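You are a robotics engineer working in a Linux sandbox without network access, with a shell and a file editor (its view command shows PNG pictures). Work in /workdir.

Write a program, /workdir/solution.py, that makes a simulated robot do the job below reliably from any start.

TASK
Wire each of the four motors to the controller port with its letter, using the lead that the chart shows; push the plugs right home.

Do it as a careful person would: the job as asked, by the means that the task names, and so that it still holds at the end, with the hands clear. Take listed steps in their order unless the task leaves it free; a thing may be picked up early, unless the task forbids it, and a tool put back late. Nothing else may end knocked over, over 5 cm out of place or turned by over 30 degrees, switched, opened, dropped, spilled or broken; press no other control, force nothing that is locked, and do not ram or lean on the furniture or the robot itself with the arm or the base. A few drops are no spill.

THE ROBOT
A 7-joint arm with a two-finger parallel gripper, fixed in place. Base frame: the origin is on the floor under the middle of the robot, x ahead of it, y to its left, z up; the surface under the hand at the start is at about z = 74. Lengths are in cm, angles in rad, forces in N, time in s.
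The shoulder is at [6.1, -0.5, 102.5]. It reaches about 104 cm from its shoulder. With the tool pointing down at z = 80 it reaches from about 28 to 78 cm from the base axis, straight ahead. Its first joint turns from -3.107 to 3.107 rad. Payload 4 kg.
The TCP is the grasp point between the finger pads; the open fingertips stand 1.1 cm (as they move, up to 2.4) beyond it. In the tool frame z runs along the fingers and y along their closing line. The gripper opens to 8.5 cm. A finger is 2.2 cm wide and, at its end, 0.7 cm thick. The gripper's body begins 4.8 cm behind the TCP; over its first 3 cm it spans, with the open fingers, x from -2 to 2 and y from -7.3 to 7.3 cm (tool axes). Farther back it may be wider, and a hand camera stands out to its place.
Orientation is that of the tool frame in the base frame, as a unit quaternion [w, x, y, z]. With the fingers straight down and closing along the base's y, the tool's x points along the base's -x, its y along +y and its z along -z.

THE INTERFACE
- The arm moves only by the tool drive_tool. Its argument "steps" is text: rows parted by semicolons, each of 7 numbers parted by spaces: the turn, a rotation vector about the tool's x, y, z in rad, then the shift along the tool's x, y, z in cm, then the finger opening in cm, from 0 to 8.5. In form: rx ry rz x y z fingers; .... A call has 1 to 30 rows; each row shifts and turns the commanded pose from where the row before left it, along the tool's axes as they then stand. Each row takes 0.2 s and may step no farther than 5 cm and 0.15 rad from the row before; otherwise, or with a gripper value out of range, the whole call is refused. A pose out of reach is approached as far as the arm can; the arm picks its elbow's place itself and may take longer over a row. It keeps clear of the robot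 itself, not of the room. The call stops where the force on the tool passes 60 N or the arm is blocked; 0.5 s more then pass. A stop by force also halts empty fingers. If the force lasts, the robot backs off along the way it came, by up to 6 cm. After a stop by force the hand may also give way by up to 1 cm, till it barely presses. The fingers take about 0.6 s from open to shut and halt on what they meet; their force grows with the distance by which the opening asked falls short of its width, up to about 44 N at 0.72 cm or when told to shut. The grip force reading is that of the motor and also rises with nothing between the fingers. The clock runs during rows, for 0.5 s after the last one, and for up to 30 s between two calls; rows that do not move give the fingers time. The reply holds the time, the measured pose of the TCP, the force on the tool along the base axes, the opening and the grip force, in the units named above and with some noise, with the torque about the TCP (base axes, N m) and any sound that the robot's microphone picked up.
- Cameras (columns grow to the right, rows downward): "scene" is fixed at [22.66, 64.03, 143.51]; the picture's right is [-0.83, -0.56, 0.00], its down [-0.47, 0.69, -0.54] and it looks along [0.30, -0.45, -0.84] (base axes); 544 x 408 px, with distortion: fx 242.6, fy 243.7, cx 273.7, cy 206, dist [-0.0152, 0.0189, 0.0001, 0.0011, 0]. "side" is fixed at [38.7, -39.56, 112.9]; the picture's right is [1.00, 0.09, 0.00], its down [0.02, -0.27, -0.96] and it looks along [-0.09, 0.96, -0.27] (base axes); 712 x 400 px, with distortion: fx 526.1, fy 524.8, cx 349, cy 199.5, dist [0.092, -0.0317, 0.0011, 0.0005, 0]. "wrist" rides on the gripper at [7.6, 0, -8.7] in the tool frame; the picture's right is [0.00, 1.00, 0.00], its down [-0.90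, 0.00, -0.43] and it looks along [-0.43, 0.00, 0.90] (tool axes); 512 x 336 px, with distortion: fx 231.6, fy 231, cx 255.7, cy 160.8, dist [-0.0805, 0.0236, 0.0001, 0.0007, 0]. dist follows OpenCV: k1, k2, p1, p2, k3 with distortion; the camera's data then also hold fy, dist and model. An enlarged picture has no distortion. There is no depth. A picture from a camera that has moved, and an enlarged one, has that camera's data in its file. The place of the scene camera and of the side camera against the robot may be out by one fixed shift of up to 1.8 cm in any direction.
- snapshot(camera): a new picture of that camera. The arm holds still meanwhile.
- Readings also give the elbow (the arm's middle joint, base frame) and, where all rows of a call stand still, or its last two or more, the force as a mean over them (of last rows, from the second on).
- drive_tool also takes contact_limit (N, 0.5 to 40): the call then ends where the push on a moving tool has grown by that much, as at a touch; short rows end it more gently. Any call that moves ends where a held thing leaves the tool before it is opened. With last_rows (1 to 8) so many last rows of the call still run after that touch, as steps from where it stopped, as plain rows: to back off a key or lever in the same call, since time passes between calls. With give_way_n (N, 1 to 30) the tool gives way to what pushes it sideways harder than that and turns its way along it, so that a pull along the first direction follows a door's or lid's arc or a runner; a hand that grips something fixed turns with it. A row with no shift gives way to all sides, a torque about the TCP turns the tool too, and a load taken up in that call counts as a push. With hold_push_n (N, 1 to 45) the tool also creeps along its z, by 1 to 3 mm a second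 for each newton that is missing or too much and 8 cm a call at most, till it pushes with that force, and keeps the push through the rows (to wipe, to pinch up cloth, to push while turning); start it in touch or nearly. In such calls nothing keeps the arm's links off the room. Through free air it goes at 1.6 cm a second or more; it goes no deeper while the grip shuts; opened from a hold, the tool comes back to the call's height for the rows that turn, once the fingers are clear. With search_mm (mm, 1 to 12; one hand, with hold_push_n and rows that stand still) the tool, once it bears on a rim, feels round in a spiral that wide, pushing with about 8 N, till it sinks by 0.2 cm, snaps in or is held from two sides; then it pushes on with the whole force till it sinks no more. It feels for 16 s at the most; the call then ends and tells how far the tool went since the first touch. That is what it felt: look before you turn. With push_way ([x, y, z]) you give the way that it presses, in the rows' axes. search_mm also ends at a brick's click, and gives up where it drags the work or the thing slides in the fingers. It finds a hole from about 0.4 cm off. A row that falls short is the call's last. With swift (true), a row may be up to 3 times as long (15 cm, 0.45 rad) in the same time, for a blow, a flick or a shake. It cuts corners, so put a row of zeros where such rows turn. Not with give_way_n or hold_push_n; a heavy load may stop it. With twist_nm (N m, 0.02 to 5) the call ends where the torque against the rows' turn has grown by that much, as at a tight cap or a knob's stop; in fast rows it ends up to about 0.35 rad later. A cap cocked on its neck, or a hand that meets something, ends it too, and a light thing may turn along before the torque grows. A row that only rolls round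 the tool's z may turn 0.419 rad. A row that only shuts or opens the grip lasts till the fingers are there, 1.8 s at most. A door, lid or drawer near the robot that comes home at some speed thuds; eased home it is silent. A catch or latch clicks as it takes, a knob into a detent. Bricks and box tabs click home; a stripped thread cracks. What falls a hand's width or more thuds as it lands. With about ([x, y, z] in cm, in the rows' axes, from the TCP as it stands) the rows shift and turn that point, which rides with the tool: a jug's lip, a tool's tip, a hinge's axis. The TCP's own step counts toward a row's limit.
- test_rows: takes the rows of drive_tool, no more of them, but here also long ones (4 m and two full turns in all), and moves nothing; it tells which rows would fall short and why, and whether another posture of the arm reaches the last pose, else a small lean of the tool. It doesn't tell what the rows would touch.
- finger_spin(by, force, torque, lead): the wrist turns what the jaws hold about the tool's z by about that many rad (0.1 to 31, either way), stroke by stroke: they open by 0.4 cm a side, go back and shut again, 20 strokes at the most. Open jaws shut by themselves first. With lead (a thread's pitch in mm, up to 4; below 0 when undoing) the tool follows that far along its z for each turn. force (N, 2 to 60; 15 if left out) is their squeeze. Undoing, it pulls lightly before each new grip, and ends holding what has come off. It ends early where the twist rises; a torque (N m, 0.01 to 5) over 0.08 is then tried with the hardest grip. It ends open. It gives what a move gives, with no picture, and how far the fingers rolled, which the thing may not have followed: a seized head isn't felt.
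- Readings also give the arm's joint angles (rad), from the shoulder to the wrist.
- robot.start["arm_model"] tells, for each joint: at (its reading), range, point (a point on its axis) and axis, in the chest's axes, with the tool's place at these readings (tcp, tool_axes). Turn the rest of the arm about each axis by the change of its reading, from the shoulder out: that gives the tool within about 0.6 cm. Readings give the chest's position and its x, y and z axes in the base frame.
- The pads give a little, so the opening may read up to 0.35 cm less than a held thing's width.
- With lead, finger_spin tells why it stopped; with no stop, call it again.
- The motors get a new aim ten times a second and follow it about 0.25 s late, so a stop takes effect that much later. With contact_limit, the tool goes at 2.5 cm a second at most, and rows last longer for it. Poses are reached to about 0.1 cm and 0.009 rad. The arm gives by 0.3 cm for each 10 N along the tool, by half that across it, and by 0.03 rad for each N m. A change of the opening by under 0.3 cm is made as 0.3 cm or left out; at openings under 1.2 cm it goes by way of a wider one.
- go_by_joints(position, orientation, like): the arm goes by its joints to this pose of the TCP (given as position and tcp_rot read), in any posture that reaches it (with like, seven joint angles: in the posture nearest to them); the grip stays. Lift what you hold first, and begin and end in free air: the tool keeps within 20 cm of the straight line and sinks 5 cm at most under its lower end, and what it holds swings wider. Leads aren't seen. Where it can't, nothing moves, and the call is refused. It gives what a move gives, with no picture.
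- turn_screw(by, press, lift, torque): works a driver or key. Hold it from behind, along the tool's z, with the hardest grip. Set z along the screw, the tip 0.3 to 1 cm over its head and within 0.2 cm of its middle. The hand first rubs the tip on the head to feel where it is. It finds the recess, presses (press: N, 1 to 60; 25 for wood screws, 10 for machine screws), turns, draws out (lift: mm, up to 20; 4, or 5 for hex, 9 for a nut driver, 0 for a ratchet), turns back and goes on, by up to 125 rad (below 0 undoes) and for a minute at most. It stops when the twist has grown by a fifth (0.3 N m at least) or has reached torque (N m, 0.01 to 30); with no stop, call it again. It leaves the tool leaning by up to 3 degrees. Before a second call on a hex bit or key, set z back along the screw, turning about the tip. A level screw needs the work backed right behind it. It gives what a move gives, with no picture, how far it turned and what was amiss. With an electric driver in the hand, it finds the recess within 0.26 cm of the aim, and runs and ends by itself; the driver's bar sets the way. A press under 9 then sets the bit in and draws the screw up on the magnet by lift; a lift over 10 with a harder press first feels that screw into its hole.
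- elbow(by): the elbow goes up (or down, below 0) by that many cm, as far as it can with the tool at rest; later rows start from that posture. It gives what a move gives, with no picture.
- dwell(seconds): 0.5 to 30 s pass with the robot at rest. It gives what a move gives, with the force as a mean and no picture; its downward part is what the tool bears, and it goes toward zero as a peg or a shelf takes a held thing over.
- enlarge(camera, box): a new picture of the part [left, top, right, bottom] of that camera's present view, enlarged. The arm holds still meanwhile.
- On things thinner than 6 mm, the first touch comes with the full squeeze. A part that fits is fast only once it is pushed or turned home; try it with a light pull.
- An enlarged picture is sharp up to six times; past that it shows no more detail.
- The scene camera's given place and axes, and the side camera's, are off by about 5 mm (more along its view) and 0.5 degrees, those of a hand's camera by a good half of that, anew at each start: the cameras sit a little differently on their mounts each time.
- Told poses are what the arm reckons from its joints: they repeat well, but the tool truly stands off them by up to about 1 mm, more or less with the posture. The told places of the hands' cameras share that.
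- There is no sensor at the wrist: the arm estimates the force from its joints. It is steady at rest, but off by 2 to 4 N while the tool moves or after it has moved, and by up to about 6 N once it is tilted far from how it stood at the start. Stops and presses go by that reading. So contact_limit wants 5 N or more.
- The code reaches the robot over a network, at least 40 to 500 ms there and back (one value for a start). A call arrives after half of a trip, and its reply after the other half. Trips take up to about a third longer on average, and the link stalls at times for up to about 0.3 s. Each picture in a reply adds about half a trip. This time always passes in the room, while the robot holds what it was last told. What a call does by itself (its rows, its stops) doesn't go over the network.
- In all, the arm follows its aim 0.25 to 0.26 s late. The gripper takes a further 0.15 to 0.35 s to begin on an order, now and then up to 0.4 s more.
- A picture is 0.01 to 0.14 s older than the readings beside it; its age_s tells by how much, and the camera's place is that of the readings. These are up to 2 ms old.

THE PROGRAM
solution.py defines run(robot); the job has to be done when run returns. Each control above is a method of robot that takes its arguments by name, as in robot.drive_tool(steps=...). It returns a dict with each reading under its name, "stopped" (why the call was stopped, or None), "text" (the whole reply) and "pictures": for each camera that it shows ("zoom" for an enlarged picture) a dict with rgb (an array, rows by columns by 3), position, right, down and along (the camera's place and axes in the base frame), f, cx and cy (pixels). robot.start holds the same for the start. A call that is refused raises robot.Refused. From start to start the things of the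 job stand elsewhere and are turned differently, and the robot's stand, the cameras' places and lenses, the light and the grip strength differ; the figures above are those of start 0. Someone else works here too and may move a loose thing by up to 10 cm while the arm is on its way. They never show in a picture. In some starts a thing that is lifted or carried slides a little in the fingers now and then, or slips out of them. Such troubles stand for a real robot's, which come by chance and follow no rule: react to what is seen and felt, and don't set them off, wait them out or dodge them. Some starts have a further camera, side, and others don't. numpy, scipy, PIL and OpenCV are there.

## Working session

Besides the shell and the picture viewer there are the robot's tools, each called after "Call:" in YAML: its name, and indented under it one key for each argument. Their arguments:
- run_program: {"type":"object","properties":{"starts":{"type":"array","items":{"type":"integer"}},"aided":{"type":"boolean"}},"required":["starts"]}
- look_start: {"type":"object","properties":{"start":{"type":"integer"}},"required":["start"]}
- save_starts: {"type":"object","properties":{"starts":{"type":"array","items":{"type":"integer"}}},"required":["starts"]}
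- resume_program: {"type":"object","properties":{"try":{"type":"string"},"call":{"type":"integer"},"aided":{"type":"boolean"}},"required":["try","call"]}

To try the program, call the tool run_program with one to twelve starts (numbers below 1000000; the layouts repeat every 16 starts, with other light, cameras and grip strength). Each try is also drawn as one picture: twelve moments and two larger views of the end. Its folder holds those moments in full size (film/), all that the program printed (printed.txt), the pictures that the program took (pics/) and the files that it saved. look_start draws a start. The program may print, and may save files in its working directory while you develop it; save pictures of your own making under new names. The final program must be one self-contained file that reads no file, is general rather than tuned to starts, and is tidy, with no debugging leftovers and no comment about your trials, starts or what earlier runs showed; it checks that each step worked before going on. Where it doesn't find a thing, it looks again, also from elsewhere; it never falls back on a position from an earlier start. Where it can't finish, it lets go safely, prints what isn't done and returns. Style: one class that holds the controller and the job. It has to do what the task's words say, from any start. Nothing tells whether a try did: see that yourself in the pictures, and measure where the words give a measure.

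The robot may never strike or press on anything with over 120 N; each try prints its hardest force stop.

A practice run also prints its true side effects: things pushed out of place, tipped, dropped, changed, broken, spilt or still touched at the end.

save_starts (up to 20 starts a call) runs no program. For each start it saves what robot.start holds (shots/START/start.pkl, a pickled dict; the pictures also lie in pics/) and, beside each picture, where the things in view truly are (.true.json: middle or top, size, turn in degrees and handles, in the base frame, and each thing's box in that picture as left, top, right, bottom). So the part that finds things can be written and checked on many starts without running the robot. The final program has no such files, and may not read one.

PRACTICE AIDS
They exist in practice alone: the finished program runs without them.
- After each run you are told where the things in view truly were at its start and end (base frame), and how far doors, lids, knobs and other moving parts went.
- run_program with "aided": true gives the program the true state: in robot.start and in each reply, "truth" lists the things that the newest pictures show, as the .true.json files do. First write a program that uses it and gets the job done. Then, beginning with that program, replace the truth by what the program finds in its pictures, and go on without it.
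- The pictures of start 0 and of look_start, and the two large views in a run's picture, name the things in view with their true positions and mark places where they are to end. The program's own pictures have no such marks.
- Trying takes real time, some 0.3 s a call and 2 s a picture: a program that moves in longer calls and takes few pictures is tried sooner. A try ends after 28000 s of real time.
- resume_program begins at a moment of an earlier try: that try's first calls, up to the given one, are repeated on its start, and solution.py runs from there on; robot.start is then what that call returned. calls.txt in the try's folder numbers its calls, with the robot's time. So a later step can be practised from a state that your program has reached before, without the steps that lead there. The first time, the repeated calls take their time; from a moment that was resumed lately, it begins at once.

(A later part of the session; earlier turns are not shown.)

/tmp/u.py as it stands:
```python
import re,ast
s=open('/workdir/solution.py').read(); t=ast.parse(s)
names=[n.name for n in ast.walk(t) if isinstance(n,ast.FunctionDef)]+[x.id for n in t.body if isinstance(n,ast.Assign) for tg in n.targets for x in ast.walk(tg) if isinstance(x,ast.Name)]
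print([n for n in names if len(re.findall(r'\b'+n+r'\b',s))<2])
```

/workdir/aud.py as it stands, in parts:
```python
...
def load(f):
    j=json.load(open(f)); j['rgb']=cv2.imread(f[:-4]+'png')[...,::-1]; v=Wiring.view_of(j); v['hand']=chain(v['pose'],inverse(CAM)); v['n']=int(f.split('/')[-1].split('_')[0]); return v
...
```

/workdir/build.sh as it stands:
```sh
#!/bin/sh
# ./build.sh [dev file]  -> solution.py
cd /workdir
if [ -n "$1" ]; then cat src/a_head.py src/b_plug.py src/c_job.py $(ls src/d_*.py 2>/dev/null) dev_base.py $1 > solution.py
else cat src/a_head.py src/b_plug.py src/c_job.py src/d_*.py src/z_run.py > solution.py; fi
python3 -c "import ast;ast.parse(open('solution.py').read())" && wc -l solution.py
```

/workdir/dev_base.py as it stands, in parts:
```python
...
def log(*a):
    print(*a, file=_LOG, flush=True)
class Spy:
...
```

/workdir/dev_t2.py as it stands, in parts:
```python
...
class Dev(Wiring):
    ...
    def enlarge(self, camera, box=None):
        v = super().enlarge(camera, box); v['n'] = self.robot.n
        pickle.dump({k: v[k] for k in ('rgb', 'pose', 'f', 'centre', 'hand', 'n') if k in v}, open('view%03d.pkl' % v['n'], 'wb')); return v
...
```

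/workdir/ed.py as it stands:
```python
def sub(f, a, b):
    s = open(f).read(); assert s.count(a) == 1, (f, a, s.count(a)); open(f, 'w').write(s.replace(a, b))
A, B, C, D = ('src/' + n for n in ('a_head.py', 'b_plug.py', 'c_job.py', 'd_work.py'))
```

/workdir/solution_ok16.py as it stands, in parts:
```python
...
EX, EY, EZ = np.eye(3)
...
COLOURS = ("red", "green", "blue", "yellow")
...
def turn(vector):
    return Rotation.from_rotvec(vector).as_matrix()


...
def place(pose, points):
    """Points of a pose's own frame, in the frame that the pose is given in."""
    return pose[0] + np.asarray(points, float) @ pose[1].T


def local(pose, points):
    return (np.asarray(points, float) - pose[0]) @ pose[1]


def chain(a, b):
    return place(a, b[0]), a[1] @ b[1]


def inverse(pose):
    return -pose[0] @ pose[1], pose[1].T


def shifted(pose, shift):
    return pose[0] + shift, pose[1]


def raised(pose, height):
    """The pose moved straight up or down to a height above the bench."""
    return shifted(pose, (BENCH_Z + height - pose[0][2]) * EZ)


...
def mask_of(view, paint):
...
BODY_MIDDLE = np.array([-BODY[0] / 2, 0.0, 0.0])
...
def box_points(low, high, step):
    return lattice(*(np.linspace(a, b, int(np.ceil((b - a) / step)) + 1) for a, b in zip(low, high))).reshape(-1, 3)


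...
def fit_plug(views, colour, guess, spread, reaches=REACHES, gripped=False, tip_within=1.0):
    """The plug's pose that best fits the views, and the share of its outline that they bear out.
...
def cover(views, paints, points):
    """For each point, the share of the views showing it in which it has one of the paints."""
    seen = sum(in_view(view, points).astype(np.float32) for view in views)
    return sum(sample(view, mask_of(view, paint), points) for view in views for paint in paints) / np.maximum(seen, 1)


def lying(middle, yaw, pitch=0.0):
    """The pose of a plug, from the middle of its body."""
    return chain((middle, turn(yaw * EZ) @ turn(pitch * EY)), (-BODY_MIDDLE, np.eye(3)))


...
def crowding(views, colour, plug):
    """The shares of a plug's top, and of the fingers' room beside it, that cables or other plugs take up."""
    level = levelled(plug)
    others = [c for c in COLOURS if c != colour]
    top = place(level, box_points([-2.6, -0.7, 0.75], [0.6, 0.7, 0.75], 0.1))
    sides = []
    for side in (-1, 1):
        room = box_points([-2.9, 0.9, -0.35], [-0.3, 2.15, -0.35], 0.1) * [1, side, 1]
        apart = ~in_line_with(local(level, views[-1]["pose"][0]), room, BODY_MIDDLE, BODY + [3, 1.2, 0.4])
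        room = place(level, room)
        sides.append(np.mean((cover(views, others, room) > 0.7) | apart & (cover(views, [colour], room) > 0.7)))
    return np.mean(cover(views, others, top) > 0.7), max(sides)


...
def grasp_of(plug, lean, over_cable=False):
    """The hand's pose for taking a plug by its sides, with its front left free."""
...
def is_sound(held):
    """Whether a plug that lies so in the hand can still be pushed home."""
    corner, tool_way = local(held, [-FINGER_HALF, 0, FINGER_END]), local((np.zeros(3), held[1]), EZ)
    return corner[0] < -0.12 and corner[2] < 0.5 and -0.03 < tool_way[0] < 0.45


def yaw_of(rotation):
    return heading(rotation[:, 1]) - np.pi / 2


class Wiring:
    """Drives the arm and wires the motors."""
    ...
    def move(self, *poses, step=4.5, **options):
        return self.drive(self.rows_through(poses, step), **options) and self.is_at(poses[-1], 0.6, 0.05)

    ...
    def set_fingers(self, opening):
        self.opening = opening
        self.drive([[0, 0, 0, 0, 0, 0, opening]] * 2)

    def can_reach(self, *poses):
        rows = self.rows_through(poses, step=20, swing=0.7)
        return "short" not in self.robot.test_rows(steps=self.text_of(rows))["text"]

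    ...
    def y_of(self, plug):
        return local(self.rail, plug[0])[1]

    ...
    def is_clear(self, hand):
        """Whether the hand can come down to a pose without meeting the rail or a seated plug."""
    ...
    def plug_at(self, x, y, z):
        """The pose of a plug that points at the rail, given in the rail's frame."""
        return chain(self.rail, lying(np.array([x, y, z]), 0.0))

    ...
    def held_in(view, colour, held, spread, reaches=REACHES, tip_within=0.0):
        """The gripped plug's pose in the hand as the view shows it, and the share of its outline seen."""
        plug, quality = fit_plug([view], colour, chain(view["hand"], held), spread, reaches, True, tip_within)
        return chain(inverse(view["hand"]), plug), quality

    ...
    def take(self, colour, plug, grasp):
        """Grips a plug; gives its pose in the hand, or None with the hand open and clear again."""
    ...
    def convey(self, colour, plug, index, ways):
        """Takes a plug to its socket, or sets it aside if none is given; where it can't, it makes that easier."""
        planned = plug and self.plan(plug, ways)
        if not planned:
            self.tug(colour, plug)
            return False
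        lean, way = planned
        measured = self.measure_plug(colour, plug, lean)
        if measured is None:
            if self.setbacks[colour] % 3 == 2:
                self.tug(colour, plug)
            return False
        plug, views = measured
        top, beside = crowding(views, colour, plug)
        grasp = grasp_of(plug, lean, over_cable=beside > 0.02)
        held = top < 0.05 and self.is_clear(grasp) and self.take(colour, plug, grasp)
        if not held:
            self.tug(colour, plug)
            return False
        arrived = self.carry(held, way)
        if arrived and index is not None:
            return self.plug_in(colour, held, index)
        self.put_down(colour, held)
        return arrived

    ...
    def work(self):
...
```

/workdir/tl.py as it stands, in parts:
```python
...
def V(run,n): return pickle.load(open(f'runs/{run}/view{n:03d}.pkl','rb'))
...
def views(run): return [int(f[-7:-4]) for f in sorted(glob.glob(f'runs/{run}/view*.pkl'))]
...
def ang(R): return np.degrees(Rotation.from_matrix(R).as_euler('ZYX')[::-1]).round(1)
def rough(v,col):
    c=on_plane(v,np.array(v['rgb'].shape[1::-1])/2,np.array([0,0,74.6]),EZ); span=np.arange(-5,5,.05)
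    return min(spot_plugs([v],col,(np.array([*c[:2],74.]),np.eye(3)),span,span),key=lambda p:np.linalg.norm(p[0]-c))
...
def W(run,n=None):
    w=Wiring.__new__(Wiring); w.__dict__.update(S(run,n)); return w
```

View /workdir/v/a.png

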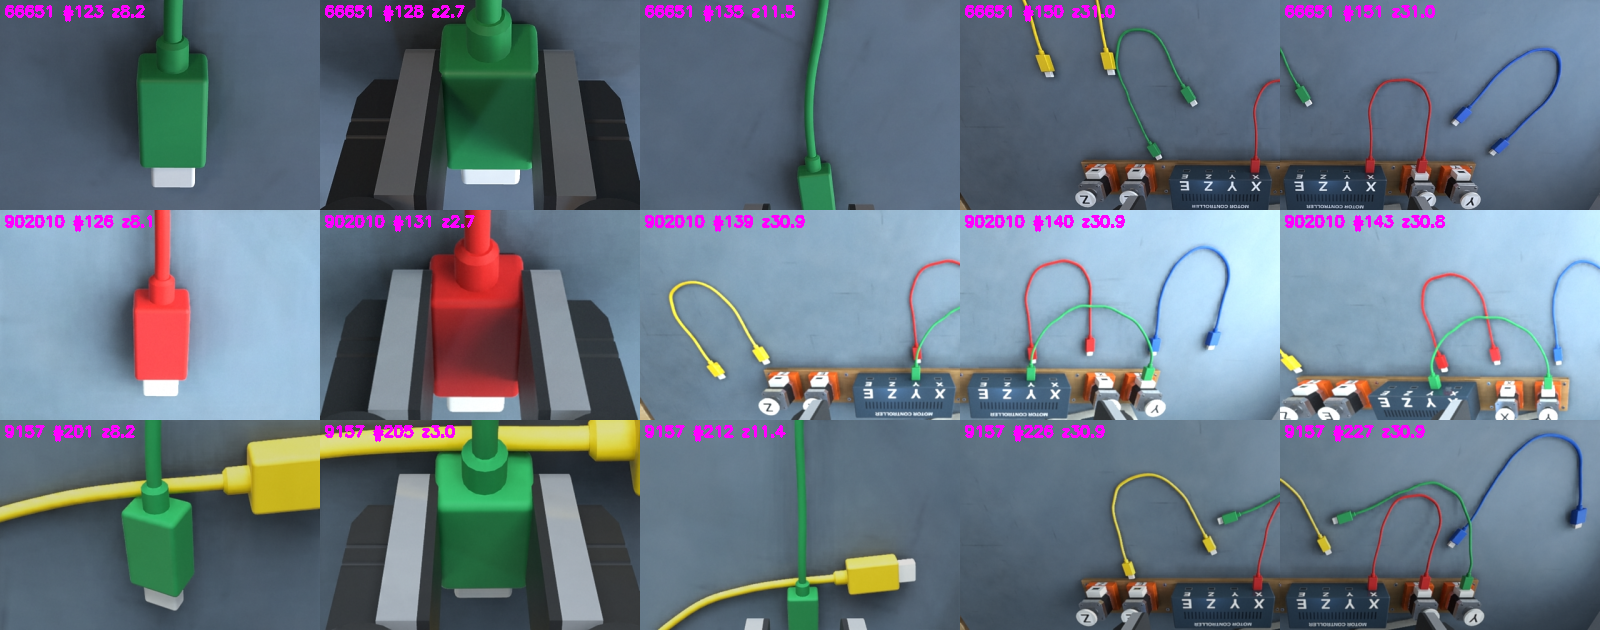

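```bash
cd /workdir && cat > /tmp/t.py <<'E'
exec(open('aud.py').read().split('def audit')[0])
def L(run,n): return load(f'runs/{run}/pics/{n:03d}_zoom.json')
for run,col,ns in (('033_start902010','red',(131,)),('033_start66651','green',(128,))):
    fs=sorted(glob.glob(f'runs/{run}/pics/*_zoom.json'),key=lambda f:int(f.split('/')[-1].split('_')[0]))
    for i,f in enumerate(fs):
        if i<18: continue
        v=load(f)
        if v['hand'][0][2]-74<4.5:
            c=max(COLOURS,key=lambda c:mask_of(v,c)[80:250,180:330].mean())
            lean=np.arcsin(v['hand'][1][:,2]@turn(yaw_of(v['hand'][1])*EZ)[:,0]); pl=lying(np.array([0,0,74.6]),0); g=chain(inverse(grasp_of(pl,lean)),pl)
            h,q=Wiring.held_in(v,c,g,(.3,.4,.03,.002,.015,.005),tip_within=.15)
            print(run[9:],v['n'],c,'lean %.2f q %.2f'%(lean,q),local(g,h[0]),is_sound(h))
            if v['n'] in ns:
                ms=[load(x) for x in fs[i-4:i]]; p=rough(ms[0],c); p,q1=fit_plug(ms[:1],c,p,[0.5, 0.5, 0.1, 0.2, 0.05, 0.3]); p2,q2=fit_plug(ms,c,p,[0.5, 0.5, 0.2, 0.3, 0.15, 0.2])
                print('    measured',place(p,BODY_MIDDLE),ang(p[1]),round(q1,2),place(p2,BODY_MIDDLE),ang(p2[1]),round(q2,2),'held at',place(chain(v['hand'],h),BODY_MIDDLE))
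E
python3 /tmp/t.py; grep -n "" runs/033_start902010/calls.txt | sed -n 112,128p | cut -d: -f2 | tr '\n' ';'
```

```text
902010 59 green lean 0.25 q 0.82 [-0.19  0.15  0.02] True
902010 93 green lean 0.25 q 0.86 [-0.33  0.14 -0.04] False
902010 131 red lean 0.25 q 0.89 [-0.06  0.15  0.03] True
    measured [41.34 48.11 74.64] [ 0.5 -1.5 45.9] 0.98 [41.36 48.12 74.58] [ 0.4 -0.5 45.8] 0.61 held at [41.59 48.12 74.53]
902010 158 yellow lean 0.25 q 0.85 [-0.07  0.14  0.04] True
902010 194 yellow lean 0.25 q 0.82 [-0.3   0.14  0.01] False
902010 230 red lean 0.26 q 0.88 [-0.19  0.16  0.02] True
902010 323 red lean 0.25 q 0.95 [-0.08  0.15  0.03] True
902010 354 blue lean 0.25 q 0.86 [-0.01  0.15  0.04] True
902010 393 blue lean 0.25 q 0.82 [-0.26  0.13  0.03] True
66651 58 red lean 0.25 q 0.86 [ 0.4  -0.16  0.09] True
66651 93 red lean 0.26 q 0.85 [ 0.74 -0.17  0.06] True
66651 128 green lean 0.25 q 0.74 [ 0.2  -0.16  0.07] True
    measured [39.19 41.57 74.68] [ 0.3 -1.3 77.8] 0.83 [39.23 41.52 74.75] [ 1.1 -1.2 78.5] 0.63 held at [39.29 41.68 74.63]
66651 166 green lean 0.25 q 0.73 [ 0.27 -0.15  0.07] True
66651 196 green lean 0.25 q 0.81 [ 0.61 -0.18  0.08] True
66651 228 yellow lean 0.25 q 0.80 [ 0.4  -0.16  0.09] True
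66651 258 yellow lean 0.24 q 0.89 [ 0.38 -0.16  0.07] True
66651 287 yellow lean 0.25 q 0.95 [ 0.57 -0.18  0.08] True
66651 317 blue lean 0.24 q 0.84 [ 0.63 -0.18  0.08] True
66651 357 blue lean 0.25 q 0.87 [ 0.61 -0.18  0.09] True
112 164.0 s drive_tool;113 164.8 s drive_tool;114 167.1 s drive_tool;115 168.6 s drive_tool;116 168.7 s enlarge;117 168.8 s enlarge;118 173.0 s drive_tool;119 173.1 s enlarge;120 173.2 s enlarge;121 174.2 s test_rows;122 178.1 s drive_tool;123 178.1 s enlarge;124 180.4 s drive_tool;125 180.5 s enlarge;126 182.2 s drive_tool;127 182.3 s enlarge;128 183.7 s drive_tool;
```

```bash
cd /workdir && python3 - <<'E'
import glob
for run,ns in (('033_start902010',(93,131)),('033_start66651',(128,))):
    fs=sorted(int(f.split('/')[-1].split('_')[0]) for f in glob.glob(f'runs/{run}/pics/*_zoom.json'))
    calls=[l.split() for l in open(f'runs/{run}/calls.txt')]
    ens=[i for i,c in enumerate(calls) if c[-1]=='enlarge']
    for n in ns:
        i=ens[fs.index(n)]
        print(run,n,'call',calls[i][0],' '.join('%s+%.1f'%(c[-1][0],float(c[1])-float(p[1])) for p,c in zip(calls[i-4:i+12],calls[i-3:i+13])))
E
```

```text
033_start902010 93 call 77 d+1.4 d+0.8 d+1.3 e+0.1 d+0.8 d+3.5 d+4.4 d+2.6 e+0.1 d+1.5 d+0.7 d+0.8 d+5.7 e+0.0 d+1.4 d+1.0
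033_start902010 131 call 109 d+2.6 d+1.6 d+2.1 e+0.1 d+0.8 d+2.7 d+1.6 d+0.8 d+2.3 d+1.5 e+0.1 e+0.1 d+4.2 e+0.1 e+0.1 t+1.0
033_start66651 128 call 106 d+2.5 d+1.6 d+1.4 e+0.1 d+1.5 d+0.8 d+4.8 t+0.5 d+1.4 e+0.1 d+0.9 d+2.6 d+1.6 d+1.4 d+0.8 d+2.0
```

```bash
cd /workdir && cat dev_t3.py && cat > /tmp/t.py <<'E'
exec(open('tl.py').read())
import re
n=0
for run in sorted(set(f.split('/')[1] for f in glob.glob('runs/02[1256]_*/log.txt')+glob.glob('runs/030_*/log.txt'))):
    w=W(run); vs=views(run)
    for l in open(f'runs/{run}/log.txt'):
        if l.startswith('CONVEY'): col=l.split()[3]; n0=int(l.split()[1][1:])
        m=re.match(r'  #(\d+) measured \[(.*?)\] rpy \[(.*?)\]',l)
        if m:
            p=chain(w.rail,lying(np.array(m[2].split(),float),np.radians(float(m[3].split()[2]))))
            ks=[k for k in vs if n0<k<=int(m[1])]; v=[V(run,ks[0]),V(run,ks[-1])]; n+=1
            top=place(p,box_points([-2.6,-.7,.75],[.6,.7,.75],.1)); c=cover(v,[c for c in COLOURS if c!=col],top)
            if np.mean(c>.4)>0.005: print(run,m[1],col,'old %.3f new %.3f'%(np.mean(c>.7),np.mean(c>.4)))
print(n)
E
python3 /tmp/t.py
```

```text
exec(open('/workdir/dev_t2.py').read().split('def run(robot)')[0])
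ROUNDS = 34
class Dropper(Dev):
    def carry(self, held, way):
        flight = len(way) > 3
        if self.drops[flight] and self.rng.random() < (0.9 if flight else 0.4):
            self.drops[flight] -= 1
            k = int(self.rng.integers(1, 6)) if flight else 0; poses = [self.lifted(chain(self.hand, held)), *way]
            a, b = poses[k], poses[k + 1]; s = self.rng.random()
            Wiring.carry(self, held, way[:k] + [(a[0] + s * (b[0] - a[0]), a[1] @ turn(s * turn_between(a[1], b[1])))])
            log('  DROP at', local(self.rail, self.hand[0])); self.story[-1] += '(DROP)'; self.set_fingers(2.0); self.set_fingers(0.0); return False
        return super().carry(held, way)
    def survey(self):
        out = super().survey(); t = self.robot.truth or []; t = t['things'] if isinstance(t, dict) else t
        odd = [(o['name'][0], local(self.rail, o['centre']).round(1).tolist(), o.get('tilt')) for o in t if 'plug' in o['name'] and 74.65 < o['centre'][2] < 77.8]
        if odd: log('  odd', odd)
        return out
def run(robot):
    Dev.story = ['']
    w = Dropper(Spy(robot)); w.rng = np.random.default_rng(int(robot.start['position'][0] * 1000 + robot.start['pictures']['scene']['rgb'][5, 5, 0])); w.drops = [3, 1]
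    try: w.work(); w.enlarge('wrist')
    except Exception: log(traceback.format_exc()); print('CRASH')
    print(' '.join(w.story)); log('STORY', ' '.join(w.story))
021_start3 39 blue old 0.014 new 0.016
021_start7 184 red old 0.079 new 0.156
022_start3 43 blue old 0.010 new 0.016
026_start10 223 red old 0.158 new 0.374
026_start9 214 yellow old 0.139 new 0.180
220
```

```bash
cd /workdir && cat > /tmp/e.py <<'E'
exec(open('ed.py').read())
sub(B,'''    return np.mean(cover(views, others, top) > 0.7), max(sides)''','''    return np.mean(cover(views, others, top) > 0.4), max(sides)''')
sub(B,'''    """The shares of a plug's top, and of the fingers' room beside it, that cables or other plugs take up."""''','''    """The share of a plug's top that other leads hide in either view, and of the fingers' room that leads take up."""''')
E
python3 /tmp/e.py && cat > dev_t4.py <<'E'
exec(open('/workdir/dev_t2.py').read().split('def run(robot)')[0])
ROUNDS = 26
class Sider(Dev):
    def on_side(self):
        t = self.robot.truth or []; t = t['things'] if isinstance(t, dict) else t
        return [(o['name'][0], local(self.rail, o['centre']).round(2).tolist(), o.get('tilt')) for o in t if 'plug' in o['name'] and 74.7 < o['centre'][2] < 75.5]
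    def carry(self, held, way):
        if self.left and len(way) == 2 and not self.on_side():
            self.left -= 1; y = float(np.clip(self.y_of(chain(self.hand, held)), -20, 20))
            at = self.plug_at(-13, y, 6)
            for roll in (1.3, -1.3, 1.1, -1.1):
                rolled = chain(chain(at, (np.zeros(3), turn(roll * EX))), inverse(held))
                if self.can_reach(chain(at, inverse(held)), rolled, shifted(rolled, -2 * EZ)): break
            Wiring.carry(self, held, [at]); self.move(rolled, step=1, contact_limit=15); self.move(shifted(rolled, -2.3 * EZ), step=0.3, contact_limit=8)
            self.set_fingers(2.6); self.move(shifted(self.hand, 10 * EZ), step=1); self.move(raised(chain(at, inverse(held)), 16)); self.set_fingers(0.0)
            log('  ROLLED', roll); self.story[-1] += '(ROLL)'; return False
        return super().carry(held, way)
    def survey(self):
        out = super().survey(); odd = self.on_side()
        if odd: log('  odd', odd); self.story[-1] += '[side]'
        return out
def run(robot):
    Dev.story = ['']
    w = Sider(Spy(robot)); w.left = 3
    try: w.work(); w.enlarge('wrist')
    except Exception: log(traceback.format_exc()); print('CRASH')
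    print(' '.join(w.story)); log('STORY', ' '.join(w.story))
E
./build.sh dev_t4.py
```

```text
1413 solution.py
```

Call:
run_program:
  starts: [6,1]
  aided: true

```text
start 6: the program ran to its end; ended at 787 s after 450 calls; force stops 0; side effects: none; picture: runs/034_start6/film.png
truly, at the start (base frame, cm): blue lead middle [41.4, 26.8, 74.3]; blue plug middle [50.9, 33.1, 74.6], turned -85.0 degrees; blue plug middle [51.8, 22.1, 74.6], turned -85.0 degrees; red lead middle [35.0, 11.3, 74.3]; red plug middle [44.1, 18.1, 74.6], turned -83.0 degrees; red plug middle [45.6, 7.2, 74.6], turned -83.0 degrees; green lead middle [37.1, -9.3, 74.3]; green plug middle [46.4, -3.0, 74.6], turned -83.0 degrees; green plug middle [47.7, -13.9, 74.6], turned -83.0 degrees; yellow lead middle [29.8, -21.3, 74.3]; yellow plug middle [39.6, -15.7, 74.6], turned -90.0 degrees; yellow plug middle [39.7, -26.7, 74.6], turned -90.0 degrees; wiring chart middle [84.2, 1.3, 87.3], turned -87.0 degrees
truly, at the end (base frame, cm): blue lead middle [46.3, -12.2, 76.6]; blue plug middle [54.7, -1.2, 78.0], turned -90.0 degrees; blue plug middle [54.7, -23.5, 78.0], turned -90.0 degrees; red lead middle [46.7, 14.2, 76.2]; red plug middle [54.7, 7.6, 78.0], turned -90.0 degrees; red plug middle [54.7, 17.5, 78.0], turned -90.0 degrees; green lead middle [46.5, 14.8, 76.4]; green plug middle [54.7, 25.5, 78.0], turned -90.0 degrees; green plug middle [54.7, 3.2, 78.0], turned -90.0 degrees; yellow lead middle [45.0, -10.9, 75.9]; yellow plug middle [54.7, -5.6, 78.0], turned -90.0 degrees; yellow plug middle [54.7, -15.5, 78.0], turned -90.0 degrees; wiring chart middle [84.2, 1.3, 87.3], turned -87.0 degrees
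P r2(ROLL)(lost)! g0(ROLL)(lost)! r2(ROLL)(lost)! y6+ y5~+ g>v[side] g>~v b7+[side] b4~(notake)(tug)! b4+ r1+ r2+ g3^+ g0+ I

start 1: the program ran to its end; ended at 764 s after 451 calls; force stops 0; side effects: none; picture: runs/034_start1/film.png
truly, at the start (base frame, cm): blue lead middle [16.5, 64.6, 74.3]; blue plug middle [25.6, 71.4, 74.6], turned -82.0 degrees; blue plug middle [27.1, 60.5, 74.6], turned -82.0 degrees; red lead middle [37.9, 39.0, 74.3]; red plug middle [34.8, 50.0, 74.6], turned -14.0 degrees; red plug middle [45.5, 47.4, 74.6], turned -14.0 degrees; green lead middle [42.7, 24.5, 74.3]; green plug middle [46.3, 35.2, 74.6], turned -48.0 degrees; green plug middle [53.7, 27.1, 74.6], turned -48.0 degrees; yellow lead middle [61.4, 7.2, 74.3]; yellow plug middle [58.0, 18.0, 74.6], turned -11.0 degrees; yellow plug middle [68.8, 15.9, 74.6], turned -11.0 degrees
truly, at the end (base frame, cm): blue lead middle [55.5, 31.1, 76.6]; blue plug middle [53.7, 44.9, 78.0], turned -45.0 degrees; blue plug middle [69.4, 29.1, 78.0], turned -45.0 degrees; red lead middle [36.6, 53.5, 77.2]; red plug middle [40.4, 58.1, 78.0], turned -45.0 degrees; red plug middle [47.4, 51.1, 78.0], turned -46.0 degrees; green lead middle [36.3, 50.8, 76.3]; green plug middle [34.8, 63.8, 78.0], turned -45.0 degrees; green plug middle [50.6, 48.0, 78.0], turned -45.0 degrees; yellow lead middle [53.5, 31.4, 76.0]; yellow plug middle [56.8, 41.8, 78.0], turned -45.0 degrees; yellow plug middle [63.8, 34.8, 78.0], turned -45.0 degrees; wiring chart middle [75.5, 56.0, 87.3], turned -49.0 degrees
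P r1(ROLL)(lost)! g0(ROLL)(lost)! r2(ROLL)(lost)! y5-+ y6+ g>~(notake)(tug)! g>v g>v b7+[side] b4~+ r2+ r1+ g3^+ g0+ I
```

```bash
cd /workdir && grep -h -A4 "odd" runs/034_start*/log.txt | cut -c1-200; grep -h "ROLLED" runs/034_start*/log.txt | tr '\n' ' '; grep -h -A3 "ROLLED" runs/034_start6/log.txt | grep seen
```

```text
  odd [('b', [-12.73, 5.88, 1.01], 81)]
  costs b4:1.2 g3:14.0 r2:14.6 r1:16.7 g3:23.0
CONVEY #298 t=495.4 blue 4 [-12.6   5.8   0.6] rpy [ 0.   0.  82.5]
  lean 0.25 way 0
  #307 measured [-12.52   5.73   0.95] rpy [-16.4   8.6  78.5] [0.   0.18]
--
  odd [('g', [-12.62, -44.16, 0.81], 81)]
  costs gNone:0.0 b7:5.8 r2:7.0 r1:7.3 b4:9.8 g3:14.0 g3:23.0
CONVEY #206 t=331.5 green None [-12.6 -15.4   0.6] rpy [ 0.   0.  52.6]
  lean 0.25 way 0
  #215 measured [-12.49 -15.2    0.71] rpy [-0.1  3.7 52.4] [0.   0.04]
--
  odd [('b', [-11.76, 5.74, 1.01], 81)]
  costs b4:1.2 r1:10.2 g3:14.0 r2:15.0 g3:23.0
CONVEY #262 t=443.3 blue 4 [-12.    5.6   0.6] rpy [ 0.   0.  82.6]
  lean 0.25 way 0
  #271 measured [-11.89   5.7    1.03] rpy [-19.7   8.3  75.5] [0.   0.19]
  ROLLED 1.3   ROLLED 1.3   ROLLED 1.3   ROLLED 1.3   ROLLED 1.3   ROLLED 1.3   #69 seen r[[-12,17,8],[-13,8,8]] g[[-10,-4,8],[-8,-15,8]] b[[-5,32,8],[-4,21,8]] y[[-16,-17,0],[-16,-28,8]]
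  #97 seen r[[-12,17,8],[-13,8,15]] g[[-13,-1,23],[-9,-15,8]] b[[-5,32,8],[-4,21,8]] y[[-16,-17,0],[-17,-28,8]]
  #125 seen r[[-12,17,-7],[-13,10,15]] g[[-13,-2,23],[-8,-15,8]] b[[-5,32,8],[-4,21,8]] y[[-16,-17,0],[-17,-28,8]]
```

```bash
cd /workdir && cat > /tmp/e.py <<'E'
exec(open('ed.py').read())
sub(D,'''        held = top < 0.05 and self.is_clear(grasp) and self.take(colour, plug, grasp)
''','''        is_last_resort = self.setbacks[colour] > 5
        held = (top < 0.05 or is_last_resort) and self.is_clear(grasp) and self.take(colour, plug, grasp)
''')
E
python3 /tmp/e.py && ./build.sh && awk 'length>120{print FILENAME": "FNR": "length}' solution.py; python3 /tmp/u.py; diff solution_ok16.py solution.py; grep -n "^class \|^import \|^from \|open(\|truth" solution.py; md5sum solution.py
```

```text
1362 solution.py
['run', '__init__']
513c513
<     """The shares of a plug's top, and of the fingers' room beside it, that cables or other plugs take up."""
---
>     """The share of a plug's top that other leads hide in either view, and of the fingers' room that leads take up."""
523c523
<     return np.mean(cover(views, others, top) > 0.7), max(sides)
---
>     return np.mean(cover(views, others, top) > 0.4), max(sides)
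1291c1291,1292
<         held = top < 0.05 and self.is_clear(grasp) and self.take(colour, plug, grasp)
---
>         is_last_resort = self.setbacks[colour] > 5
>         held = (top < 0.05 or is_last_resort) and self.is_clear(grasp) and self.take(colour, plug, grasp)
8:import itertools
10:import cv2
11:import numpy as np
12:from scipy.ndimage import map_coordinates
13:from scipy.optimize import least_squares, linear_sum_assignment
14:from scipy.spatial.transform import Rotation
623:class Wiring:
88409c3f82b6cf02c42a1556d712b6b9  solution.py
```

Call:
run_program:
  starts: [551703]

```text
start 551703: the program ran to its end; ended at 521 s after 329 calls; force stops 0; side effects: none; picture: runs/035_start551703/film.png
truly, at the start (base frame, cm): blue lead middle [21.6, 54.4, 74.3]; blue plug middle [22.6, 65.7, 74.6], turned -34.0 degrees; blue plug middle [31.7, 59.6, 74.6], turned -34.0 degrees; red lead middle [36.9, 42.1, 74.3]; red plug middle [39.3, 53.2, 74.6], turned -41.0 degrees; red plug middle [47.6, 46.0, 74.6], turned -41.0 degrees; green lead middle [35.3, 32.8, 74.4]; green plug middle [35.3, 44.2, 74.6], turned -28.0 degrees; green plug middle [44.9, 38.8, 74.6], turned -29.0 degrees; yellow lead middle [62.8, 13.7, 74.3]; yellow plug middle [66.3, 24.6, 74.6], turned -47.0 degrees; yellow plug middle [73.8, 16.5, 74.6], turned -47.0 degrees
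truly, at the end (base frame, cm): blue lead middle [55.5, 31.1, 76.7]; blue plug middle [53.7, 44.9, 78.0], turned -45.0 degrees; blue plug middle [69.4, 29.1, 78.0], turned -45.0 degrees; red lead middle [37.2, 47.8, 76.1]; red plug middle [40.4, 58.1, 78.0], turned -45.0 degrees; red plug middle [47.4, 51.1, 78.0], turned -45.0 degrees; green lead middle [36.7, 49.9, 76.5]; green plug middle [34.8, 63.8, 78.0], turned -44.0 degrees; green plug middle [50.6, 48.0, 78.0], turned -45.0 degrees; yellow lead middle [53.5, 31.4, 76.0]; yellow plug middle [56.8, 41.8, 78.0], turned -45.0 degrees; yellow plug middle [63.8, 34.8, 78.0], turned -45.0 degrees; wiring chart middle [62.5, 75.2, 87.3], turned -55.0 degrees
```

Call:
run_program:
  starts: [19751,12442,320000,480017,75202,999999,208003,640005,36809,512012,800013,144008]

```text
start 19751: the program ran to its end; ended at 545 s after 337 calls; force stops 0; side effects: none; picture: runs/036_start19751/film.png
truly, at the start (base frame, cm): blue lead middle [21.6, 54.4, 74.3]; blue plug middle [22.6, 65.7, 74.6], turned -34.0 degrees; blue plug middle [31.7, 59.6, 74.6], turned -34.0 degrees; red lead middle [36.9, 42.1, 74.3]; red plug middle [39.3, 53.2, 74.6], turned -41.0 degrees; red plug middle [47.6, 46.0, 74.6], turned -41.0 degrees; green lead middle [35.3, 32.8, 74.4]; green plug middle [35.3, 44.2, 74.6], turned -28.0 degrees; green plug middle [44.9, 38.8, 74.6], turned -29.0 degrees; yellow lead middle [62.8, 13.7, 74.3]; yellow plug middle [66.3, 24.6, 74.6], turned -47.0 degrees; yellow plug middle [73.8, 16.5, 74.6], turned -47.0 degrees
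truly, at the end (base frame, cm): blue lead middle [55.5, 31.0, 76.6]; blue plug middle [53.7, 44.8, 77.9], turned -44.0 degrees; blue plug middle [69.4, 29.1, 78.0], turned -45.0 degrees; red lead middle [37.0, 47.9, 76.0]; red plug middle [40.4, 58.1, 78.0], turned -45.0 degrees; red plug middle [47.5, 51.1, 78.0], turned -45.0 degrees; green lead middle [36.7, 49.9, 76.5]; green plug middle [34.8, 63.8, 78.0], turned -44.0 degrees; green plug middle [50.5, 48.0, 78.0], turned -46.0 degrees; yellow lead middle [53.5, 31.4, 76.0]; yellow plug middle [56.8, 41.8, 78.0], turned -45.0 degrees; yellow plug middle [63.8, 34.8, 78.0], turned -45.0 degrees; wiring chart middle [62.5, 75.2, 87.3], turned -55.0 degrees

start 12442: the program ran to its end; ended at 594 s after 336 calls; force stops 0; side effects: none; picture: runs/036_start12442/film.png
truly, at the start (base frame, cm): blue lead middle [23.2, 54.0, 74.3]; blue plug middle [25.1, 65.2, 74.6], turned -38.0 degrees; blue plug middle [33.7, 58.4, 74.6], turned -38.0 degrees; red lead middle [42.0, 36.0, 74.3]; red plug middle [41.2, 47.1, 74.6], turned -31.0 degrees; red plug middle [51.7, 42.5, 74.6], turned -26.0 degrees; green lead middle [38.0, 32.8, 74.4]; green plug middle [45.4, 41.4, 74.6], turned -71.0 degrees; green plug middle [49.1, 31.1, 74.6], turned -65.0 degrees; yellow lead middle [74.9, 9.5, 74.3]; yellow plug middle [74.4, 20.9, 74.6], turned -27.0 degrees; yellow plug middle [84.2, 15.9, 74.6], turned -27.0 degrees
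truly, at the end (base frame, cm): blue lead middle [59.1, 27.5, 76.7]; blue plug middle [57.2, 41.3, 78.0], turned -44.0 degrees; blue plug middle [73.0, 25.6, 78.1], turned -46.0 degrees; red lead middle [40.5, 44.4, 76.1]; red plug middle [44.0, 54.6, 78.0], turned -45.0 degrees; red plug middle [51.0, 47.6, 78.0], turned -45.0 degrees; green lead middle [40.2, 46.4, 76.6]; green plug middle [38.3, 60.2, 78.0], turned -44.0 degrees; green plug middle [54.1, 44.5, 78.0], turned -46.0 degrees; yellow lead middle [57.0, 27.8, 76.0]; yellow plug middle [60.3, 38.2, 78.0], turned -45.0 degrees; yellow plug middle [67.3, 31.2, 78.0], turned -45.0 degrees; wiring chart middle [67.5, 64.8, 87.3], turned -29.0 degrees

start 320000: the program ran to its end; ended at 802 s after 391 calls; force stops 0; side effects: none; picture: runs/036_start320000/film.png
truly, at the start (base frame, cm): blue lead middle [25.1, 50.5, 74.3]; blue plug middle [23.8, 61.8, 74.6], turned -22.0 degrees; blue plug middle [34.0, 57.5, 74.6], turned -23.0 degrees; red lead middle [25.0, 43.7, 74.4]; red plug middle [25.3, 55.0, 74.6], turned -28.0 degrees; red plug middle [33.4, 50.4, 74.6], turned -24.0 degrees; green lead middle [36.3, 31.1, 74.3]; green plug middle [37.6, 42.4, 74.6], turned -35.0 degrees; green plug middle [46.6, 36.1, 74.6], turned -35.0 degrees; yellow lead middle [49.3, 30.0, 74.3]; yellow plug middle [57.5, 38.2, 74.6], turned -76.0 degrees; yellow plug middle [60.2, 27.6, 74.6], turned -76.0 degrees
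truly, at the end (base frame, cm): blue lead middle [48.6, 38.1, 76.6]; blue plug middle [46.6, 52.0, 78.0], turned -44.0 degrees; blue plug middle [62.4, 36.2, 78.0], turned -45.0 degrees; red lead middle [30.1, 54.8, 76.0]; red plug middle [33.4, 65.2, 78.0], turned -45.0 degrees; red plug middle [40.4, 58.2, 78.0], turned -44.0 degrees; green lead middle [29.6, 57.0, 76.7]; green plug middle [27.7, 70.8, 78.0], turned -44.0 degrees; green plug middle [43.5, 55.1, 78.0], turned -45.0 degrees; yellow lead middle [46.7, 38.2, 76.0]; yellow plug middle [49.7, 48.9, 78.0], turned -45.0 degrees; yellow plug middle [56.7, 41.8, 78.0], turned -45.0 degrees; wiring chart middle [57.3, 68.0, 87.3], turned -45.0 degrees

start 480017: the program ran to its end; ended at 579 s after 278 calls; force stops 0; side effects: none; picture: runs/036_start480017/film.png
truly, at the start (base frame, cm): blue lead middle [16.5, 64.6, 74.3]; blue plug middle [25.6, 71.4, 74.6], turned -82.0 degrees; blue plug middle [27.1, 60.5, 74.6], turned -82.0 degrees; red lead middle [37.9, 39.0, 74.3]; red plug middle [34.8, 50.0, 74.6], turned -14.0 degrees; red plug middle [45.5, 47.4, 74.6], turned -14.0 degrees; green lead middle [42.7, 24.5, 74.3]; green plug middle [46.3, 35.2, 74.6], turned -48.0 degrees; green plug middle [53.7, 27.1, 74.6], turned -48.0 degrees; yellow lead middle [61.4, 7.2, 74.3]; yellow plug middle [58.0, 18.0, 74.6], turned -11.0 degrees; yellow plug middle [68.8, 15.9, 74.6], turned -11.0 degrees
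truly, at the end (base frame, cm): blue lead middle [55.5, 31.1, 76.7]; blue plug middle [53.7, 44.9, 78.0], turned -45.0 degrees; blue plug middle [69.4, 29.1, 78.0], turned -45.0 degrees; red lead middle [37.1, 47.8, 76.0]; red plug middle [40.4, 58.1, 78.0], turned -46.0 degrees; red plug middle [47.4, 51.1, 78.0], turned -45.0 degrees; green lead middle [36.7, 49.9, 76.7]; green plug middle [34.8, 63.8, 78.0], turned -44.0 degrees; green plug middle [50.6, 48.0, 78.0], turned -45.0 degrees; yellow lead middle [53.5, 31.4, 76.0]; yellow plug middle [56.8, 41.8, 78.0], turned -45.0 degrees; yellow plug middle [63.8, 34.8, 78.0], turned -45.0 degrees; wiring chart middle [75.5, 56.0, 87.3], turned -49.0 degrees

start 75202: the program ran to its end; ended at 648 s after 357 calls; force stops 0; side effects: none; picture: runs/036_start75202/film.png
truly, at the start (base frame, cm): blue lead middle [29.8, 40.5, 74.4]; blue plug middle [35.2, 50.9, 74.6], turned -57.0 degrees; blue plug middle [41.6, 40.0, 74.6], turned -63.0 degrees; red lead middle [39.2, 33.4, 74.3]; red plug middle [37.5, 44.9, 74.6], turned -20.0 degrees; red plug middle [47.9, 40.6, 74.6], turned -22.0 degrees; green lead middle [47.5, 18.8, 74.4]; green plug middle [49.4, 30.0, 74.6], turned -39.0 degrees; green plug middle [58.0, 23.1, 74.6], turned -39.0 degrees; yellow lead middle [54.0, 18.7, 74.3]; yellow plug middle [57.1, 29.7, 74.6], turned -45.0 degrees; yellow plug middle [64.9, 21.9, 74.6], turned -45.0 degrees
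truly, at the end (base frame, cm): blue lead middle [55.7, 24.0, 76.3]; blue plug middle [53.7, 37.8, 78.0], turned -44.0 degrees; blue plug middle [69.4, 22.0, 78.0], turned -45.0 degrees; red lead middle [37.1, 40.7, 76.0]; red plug middle [40.4, 51.0, 78.0], turned -45.0 degrees; red plug middle [47.4, 44.1, 78.0], turned -45.0 degrees; green lead middle [36.7, 42.8, 76.7]; green plug middle [34.8, 56.7, 78.0], turned -45.0 degrees; green plug middle [50.6, 40.9, 78.0], turned -45.0 degrees; yellow lead middle [55.5, 23.5, 76.2]; yellow plug middle [56.8, 34.7, 78.0], turned -45.0 degrees; yellow plug middle [63.8, 27.7, 78.0], turned -45.0 degrees; wiring chart middle [66.1, 54.6, 87.3], turned -47.0 degrees

start 999999: the program ran to its end; ended at 675 s after 320 calls; force stops 0; side effects: none; picture: runs/036_start999999/film.png
truly, at the start (base frame, cm): blue lead middle [22.6, 43.1, 74.4]; blue plug middle [23.7, 54.3, 74.6], turned -34.0 degrees; blue plug middle [32.8, 48.2, 74.6], turned -34.0 degrees; red lead middle [29.3, 39.7, 74.3]; red plug middle [27.7, 50.9, 74.6], turned -21.0 degrees; red plug middle [37.9, 47.0, 74.6], turned -21.0 degrees; green lead middle [43.0, 29.2, 74.3]; green plug middle [42.3, 40.5, 74.6], turned -25.0 degrees; green plug middle [52.2, 35.8, 74.6], turned -25.0 degrees; yellow lead middle [56.7, 14.0, 74.3]; yellow plug middle [61.5, 24.3, 74.6], turned -54.0 degrees; yellow plug middle [67.9, 15.4, 74.6], turned -54.0 degrees
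truly, at the end (base frame, cm): blue lead middle [48.6, 31.0, 76.2]; blue plug middle [46.6, 44.9, 78.0], turned -44.0 degrees; blue plug middle [62.4, 29.1, 78.0], turned -45.0 degrees; red lead middle [30.0, 47.8, 76.0]; red plug middle [33.4, 58.1, 78.0], turned -45.0 degrees; red plug middle [40.4, 51.1, 78.0], turned -44.0 degrees; green lead middle [29.7, 50.0, 76.0]; green plug middle [27.7, 63.8, 78.0], turned -44.0 degrees; green plug middle [43.5, 48.0, 77.9], turned -45.0 degrees; yellow lead middle [48.4, 30.6, 76.2]; yellow plug middle [49.7, 41.8, 78.0], turned -45.0 degrees; yellow plug middle [56.7, 34.8, 78.0], turned -45.0 degrees; wiring chart middle [58.0, 70.7, 87.3], turned -36.0 degrees

start 208003: the program ran to its end; ended at 549 s after 333 calls; force stops 0; side effects: none; picture: runs/036_start208003/film.png
truly, at the start (base frame, cm): blue lead middle [24.9, 35.7, 74.3]; blue plug middle [25.7, 47.0, 74.6], turned -33.0 degrees; blue plug middle [34.9, 41.0, 74.6], turned -33.0 degrees; red lead middle [31.4, 43.4, 74.5]; red plug middle [31.7, 55.2, 74.6], turned -35.0 degrees; red plug middle [40.7, 48.9, 74.6], turned -35.0 degrees; green lead middle [45.9, 27.2, 74.3]; green plug middle [49.5, 37.9, 74.6], turned -48.0 degrees; green plug middle [56.9, 29.8, 74.6], turned -48.0 degrees; yellow lead middle [52.4, 12.3, 74.3]; yellow plug middle [54.7, 23.5, 74.6], turned -41.0 degrees; yellow plug middle [63.0, 16.3, 74.6], turned -41.0 degrees
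truly, at the end (base frame, cm): blue lead middle [52.0, 27.6, 76.6]; blue plug middle [50.2, 41.3, 78.0], turned -44.0 degrees; blue plug middle [65.9, 25.6, 78.0], turned -45.0 degrees; red lead middle [34.2, 43.6, 76.1]; red plug middle [36.9, 54.6, 78.0], turned -45.0 degrees; red plug middle [43.9, 47.6, 78.0], turned -45.0 degrees; green lead middle [33.2, 46.5, 76.3]; green plug middle [31.2, 60.2, 78.0], turned -45.0 degrees; green plug middle [47.0, 44.5, 78.0], turned -45.0 degrees; yellow lead middle [50.2, 27.6, 75.9]; yellow plug middle [53.3, 38.2, 78.0], turned -45.0 degrees; yellow plug middle [60.3, 31.2, 78.0], turned -45.0 degrees; wiring chart middle [57.2, 68.2, 87.3], turned -40.0 degrees

start 640005: the program ran to its end; ended at 588 s after 327 calls; force stops 0; side effects: none; picture: runs/036_start640005/film.png
truly, at the start (base frame, cm): blue lead middle [11.8, 54.4, 74.3]; blue plug middle [12.8, 65.7, 74.6], turned -34.0 degrees; blue plug middle [21.9, 59.6, 74.6], turned -34.0 degrees; red lead middle [30.4, 42.7, 74.3]; red plug middle [29.8, 53.4, 74.6], turned -20.0 degrees; red plug middle [40.1, 49.6, 74.6], turned -20.0 degrees; green lead middle [35.8, 27.6, 74.4]; green plug middle [35.5, 39.1, 74.6], turned -28.0 degrees; green plug middle [45.4, 33.5, 74.6], turned -27.0 degrees; yellow lead middle [45.4, 28.0, 74.3]; yellow plug middle [43.6, 39.1, 74.6], turned -21.0 degrees; yellow plug middle [54.0, 35.5, 74.6], turned -20.0 degrees; wiring chart middle [56.5, 69.0, 87.3], turned -32.0 degrees
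truly, at the end (base frame, cm): blue lead middle [44.9, 34.6, 76.6]; blue plug middle [43.0, 48.4, 77.9], turned -44.0 degrees; blue plug middle [58.8, 32.7, 78.0], turned -45.0 degrees; red lead middle [25.7, 52.2, 76.0]; red plug middle [29.8, 61.7, 78.0], turned -45.0 degrees; red plug middle [36.8, 54.7, 78.0], turned -45.0 degrees; green lead middle [26.1, 53.4, 76.7]; green plug middle [24.2, 67.3, 78.0], turned -44.0 degrees; green plug middle [39.9, 51.6, 78.0], turned -45.0 degrees; yellow lead middle [42.9, 34.9, 76.0]; yellow plug middle [46.2, 45.3, 78.0], turned -45.0 degrees; yellow plug middle [53.2, 38.3, 78.0], turned -45.0 degrees; wiring chart middle [56.5, 69.0, 87.3], turned -32.0 degrees

start 36809: the program ran to its end; ended at 582 s after 357 calls; force stops 0; side effects: none; picture: runs/036_start36809/film.png
truly, at the start (base frame, cm): blue lead middle [13.1, 33.3, 74.2]; blue plug middle [16.7, 44.1, 74.6], turned -47.0 degrees; blue plug middle [24.2, 36.0, 74.6], turned -47.0 degrees; red lead middle [27.4, 33.5, 74.3]; red plug middle [31.4, 44.1, 74.6], turned -49.0 degrees; red plug middle [38.5, 35.8, 74.6], turned -49.0 degrees; green lead middle [43.7, 19.7, 74.3]; green plug middle [48.9, 30.9, 74.6], turned -66.0 degrees; green plug middle [53.3, 20.8, 74.6], turned -66.0 degrees; yellow lead middle [37.1, 5.8, 74.0]; yellow plug middle [42.9, 15.5, 74.6], turned -60.0 degrees; yellow plug middle [48.4, 6.0, 74.6], turned -60.0 degrees
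truly, at the end (base frame, cm): blue lead middle [52.0, 20.6, 76.5]; blue plug middle [50.1, 34.3, 78.0], turned -44.0 degrees; blue plug middle [65.9, 18.5, 78.0], turned -45.0 degrees; red lead middle [36.5, 36.0, 76.3]; red plug middle [36.9, 47.5, 78.0], turned -45.0 degrees; red plug middle [43.9, 40.5, 78.0], turned -45.0 degrees; green lead middle [34.4, 38.5, 76.1]; green plug middle [31.3, 53.1, 78.0], turned -41.0 degrees; green plug middle [46.9, 37.4, 78.0], turned -47.0 degrees; yellow lead middle [50.3, 20.5, 75.9]; yellow plug middle [53.2, 31.2, 78.0], turned -46.0 degrees; yellow plug middle [60.3, 24.2, 78.0], turned -45.0 degrees; wiring chart middle [61.3, 58.6, 87.3], turned -31.0 degrees

start 512012: the program ran to its end; ended at 610 s after 346 calls; force stops 0; side effects: none; picture: runs/036_start512012/film.png
truly, at the start (base frame, cm): blue lead middle [29.2, 49.6, 74.3]; blue plug middle [25.1, 60.1, 74.6], turned -7.0 degrees; blue plug middle [36.0, 58.7, 74.6], turned -7.0 degrees; red lead middle [27.4, 40.5, 74.5]; red plug middle [36.5, 47.3, 74.6], turned -82.0 degrees; red plug middle [37.9, 36.3, 74.6], turned -83.0 degrees; green lead middle [36.5, 32.8, 74.3]; green plug middle [39.9, 43.7, 74.6], turned -47.0 degrees; green plug middle [47.4, 35.7, 74.6], turned -47.0 degrees; yellow lead middle [57.6, 23.1, 74.3]; yellow plug middle [54.8, 34.1, 74.6], turned -15.0 degrees; yellow plug middle [65.5, 31.3, 74.6], turned -15.0 degrees
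truly, at the end (base frame, cm): blue lead middle [48.4, 38.2, 76.6]; blue plug middle [46.6, 52.0, 78.0], turned -45.0 degrees; blue plug middle [62.4, 36.2, 78.0], turned -45.0 degrees; red lead middle [30.0, 54.9, 76.0]; red plug middle [33.4, 65.2, 78.0], turned -45.0 degrees; red plug middle [40.4, 58.2, 78.0], turned -45.0 degrees; green lead middle [29.6, 57.0, 76.7]; green plug middle [27.7, 70.9, 78.0], turned -45.0 degrees; green plug middle [43.5, 55.1, 78.0], turned -45.0 degrees; yellow lead middle [46.4, 38.5, 76.0]; yellow plug middle [49.7, 48.9, 78.0], turned -45.0 degrees; yellow plug middle [56.7, 41.9, 78.0], turned -45.0 degrees; wiring chart middle [52.2, 74.4, 87.3], turned -41.0 degrees

start 800013: the program ran to its end; ended at 601 s after 278 calls; force stops 0; side effects: none; picture: runs/036_start800013/film.png
truly, at the start (base frame, cm): blue lead middle [14.1, 45.3, 74.4]; blue plug middle [12.0, 56.6, 74.6], turned -15.0 degrees; blue plug middle [22.1, 52.9, 74.6], turned -17.0 degrees; red lead middle [21.3, 38.3, 74.4]; red plug middle [28.1, 46.7, 74.6], turned -70.0 degrees; red plug middle [32.9, 37.2, 74.6], turned -70.0 degrees; green lead middle [37.2, 29.5, 74.3]; green plug middle [38.6, 40.8, 74.6], turned -36.0 degrees; green plug middle [47.5, 34.3, 74.6], turned -36.0 degrees; yellow lead middle [53.6, 11.2, 74.3]; yellow plug middle [52.1, 22.5, 74.6], turned -21.0 degrees; yellow plug middle [62.3, 18.5, 74.6], turned -21.0 degrees
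truly, at the end (base frame, cm): blue lead middle [45.2, 27.3, 76.6]; blue plug middle [43.1, 41.3, 78.0], turned -45.0 degrees; blue plug middle [58.8, 25.6, 78.0], turned -45.0 degrees; red lead middle [26.3, 44.5, 76.2]; red plug middle [29.8, 54.6, 78.0], turned -46.0 degrees; red plug middle [36.8, 47.6, 78.0], turned -46.0 degrees; green lead middle [26.0, 46.5, 76.4]; green plug middle [24.2, 60.2, 78.0], turned -44.0 degrees; green plug middle [39.9, 44.5, 78.0], turned -46.0 degrees; yellow lead middle [43.0, 27.8, 75.9]; yellow plug middle [46.2, 38.2, 78.0], turned -45.0 degrees; yellow plug middle [53.2, 31.2, 78.0], turned -45.0 degrees; wiring chart middle [63.9, 58.7, 87.3], turned -52.0 degrees

start 144008: the program ran to its end; ended at 555 s after 326 calls; force stops 0; side effects: none; picture: runs/036_start144008/film.png
truly, at the start (base frame, cm): blue lead middle [11.4, 63.8, 74.3]; blue plug middle [19.5, 71.9, 74.6], turned -74.0 degrees; blue plug middle [22.5, 61.3, 74.6], turned -74.0 degrees; red lead middle [31.4, 49.1, 74.3]; red plug middle [31.7, 60.4, 74.6], turned -31.0 degrees; red plug middle [41.2, 54.8, 74.6], turned -31.0 degrees; green lead middle [37.0, 37.3, 74.3]; green plug middle [41.2, 47.8, 74.6], turned -51.0 degrees; green plug middle [48.1, 39.3, 74.6], turned -51.0 degrees; yellow lead middle [55.5, 21.2, 74.3]; yellow plug middle [60.7, 31.3, 74.6], turned -56.0 degrees; yellow plug middle [66.8, 22.1, 74.6], turned -56.0 degrees
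truly, at the end (base frame, cm): blue lead middle [48.5, 38.1, 76.7]; blue plug middle [46.6, 52.0, 78.0], turned -44.0 degrees; blue plug middle [62.4, 36.2, 78.0], turned -45.0 degrees; red lead middle [30.0, 54.8, 76.1]; red plug middle [33.3, 65.2, 78.0], turned -45.0 degrees; red plug middle [40.4, 58.2, 78.0], turned -45.0 degrees; green lead middle [29.7, 57.1, 76.2]; green plug middle [27.7, 70.8, 78.0], turned -44.0 degrees; green plug middle [43.5, 55.1, 78.0], turned -45.0 degrees; yellow lead middle [46.4, 38.4, 76.0]; yellow plug middle [49.7, 48.8, 78.0], turned -45.0 degrees; yellow plug middle [56.7, 41.8, 78.0], turned -45.0 degrees; wiring chart middle [64.5, 62.8, 87.3], turned -43.0 degrees
```

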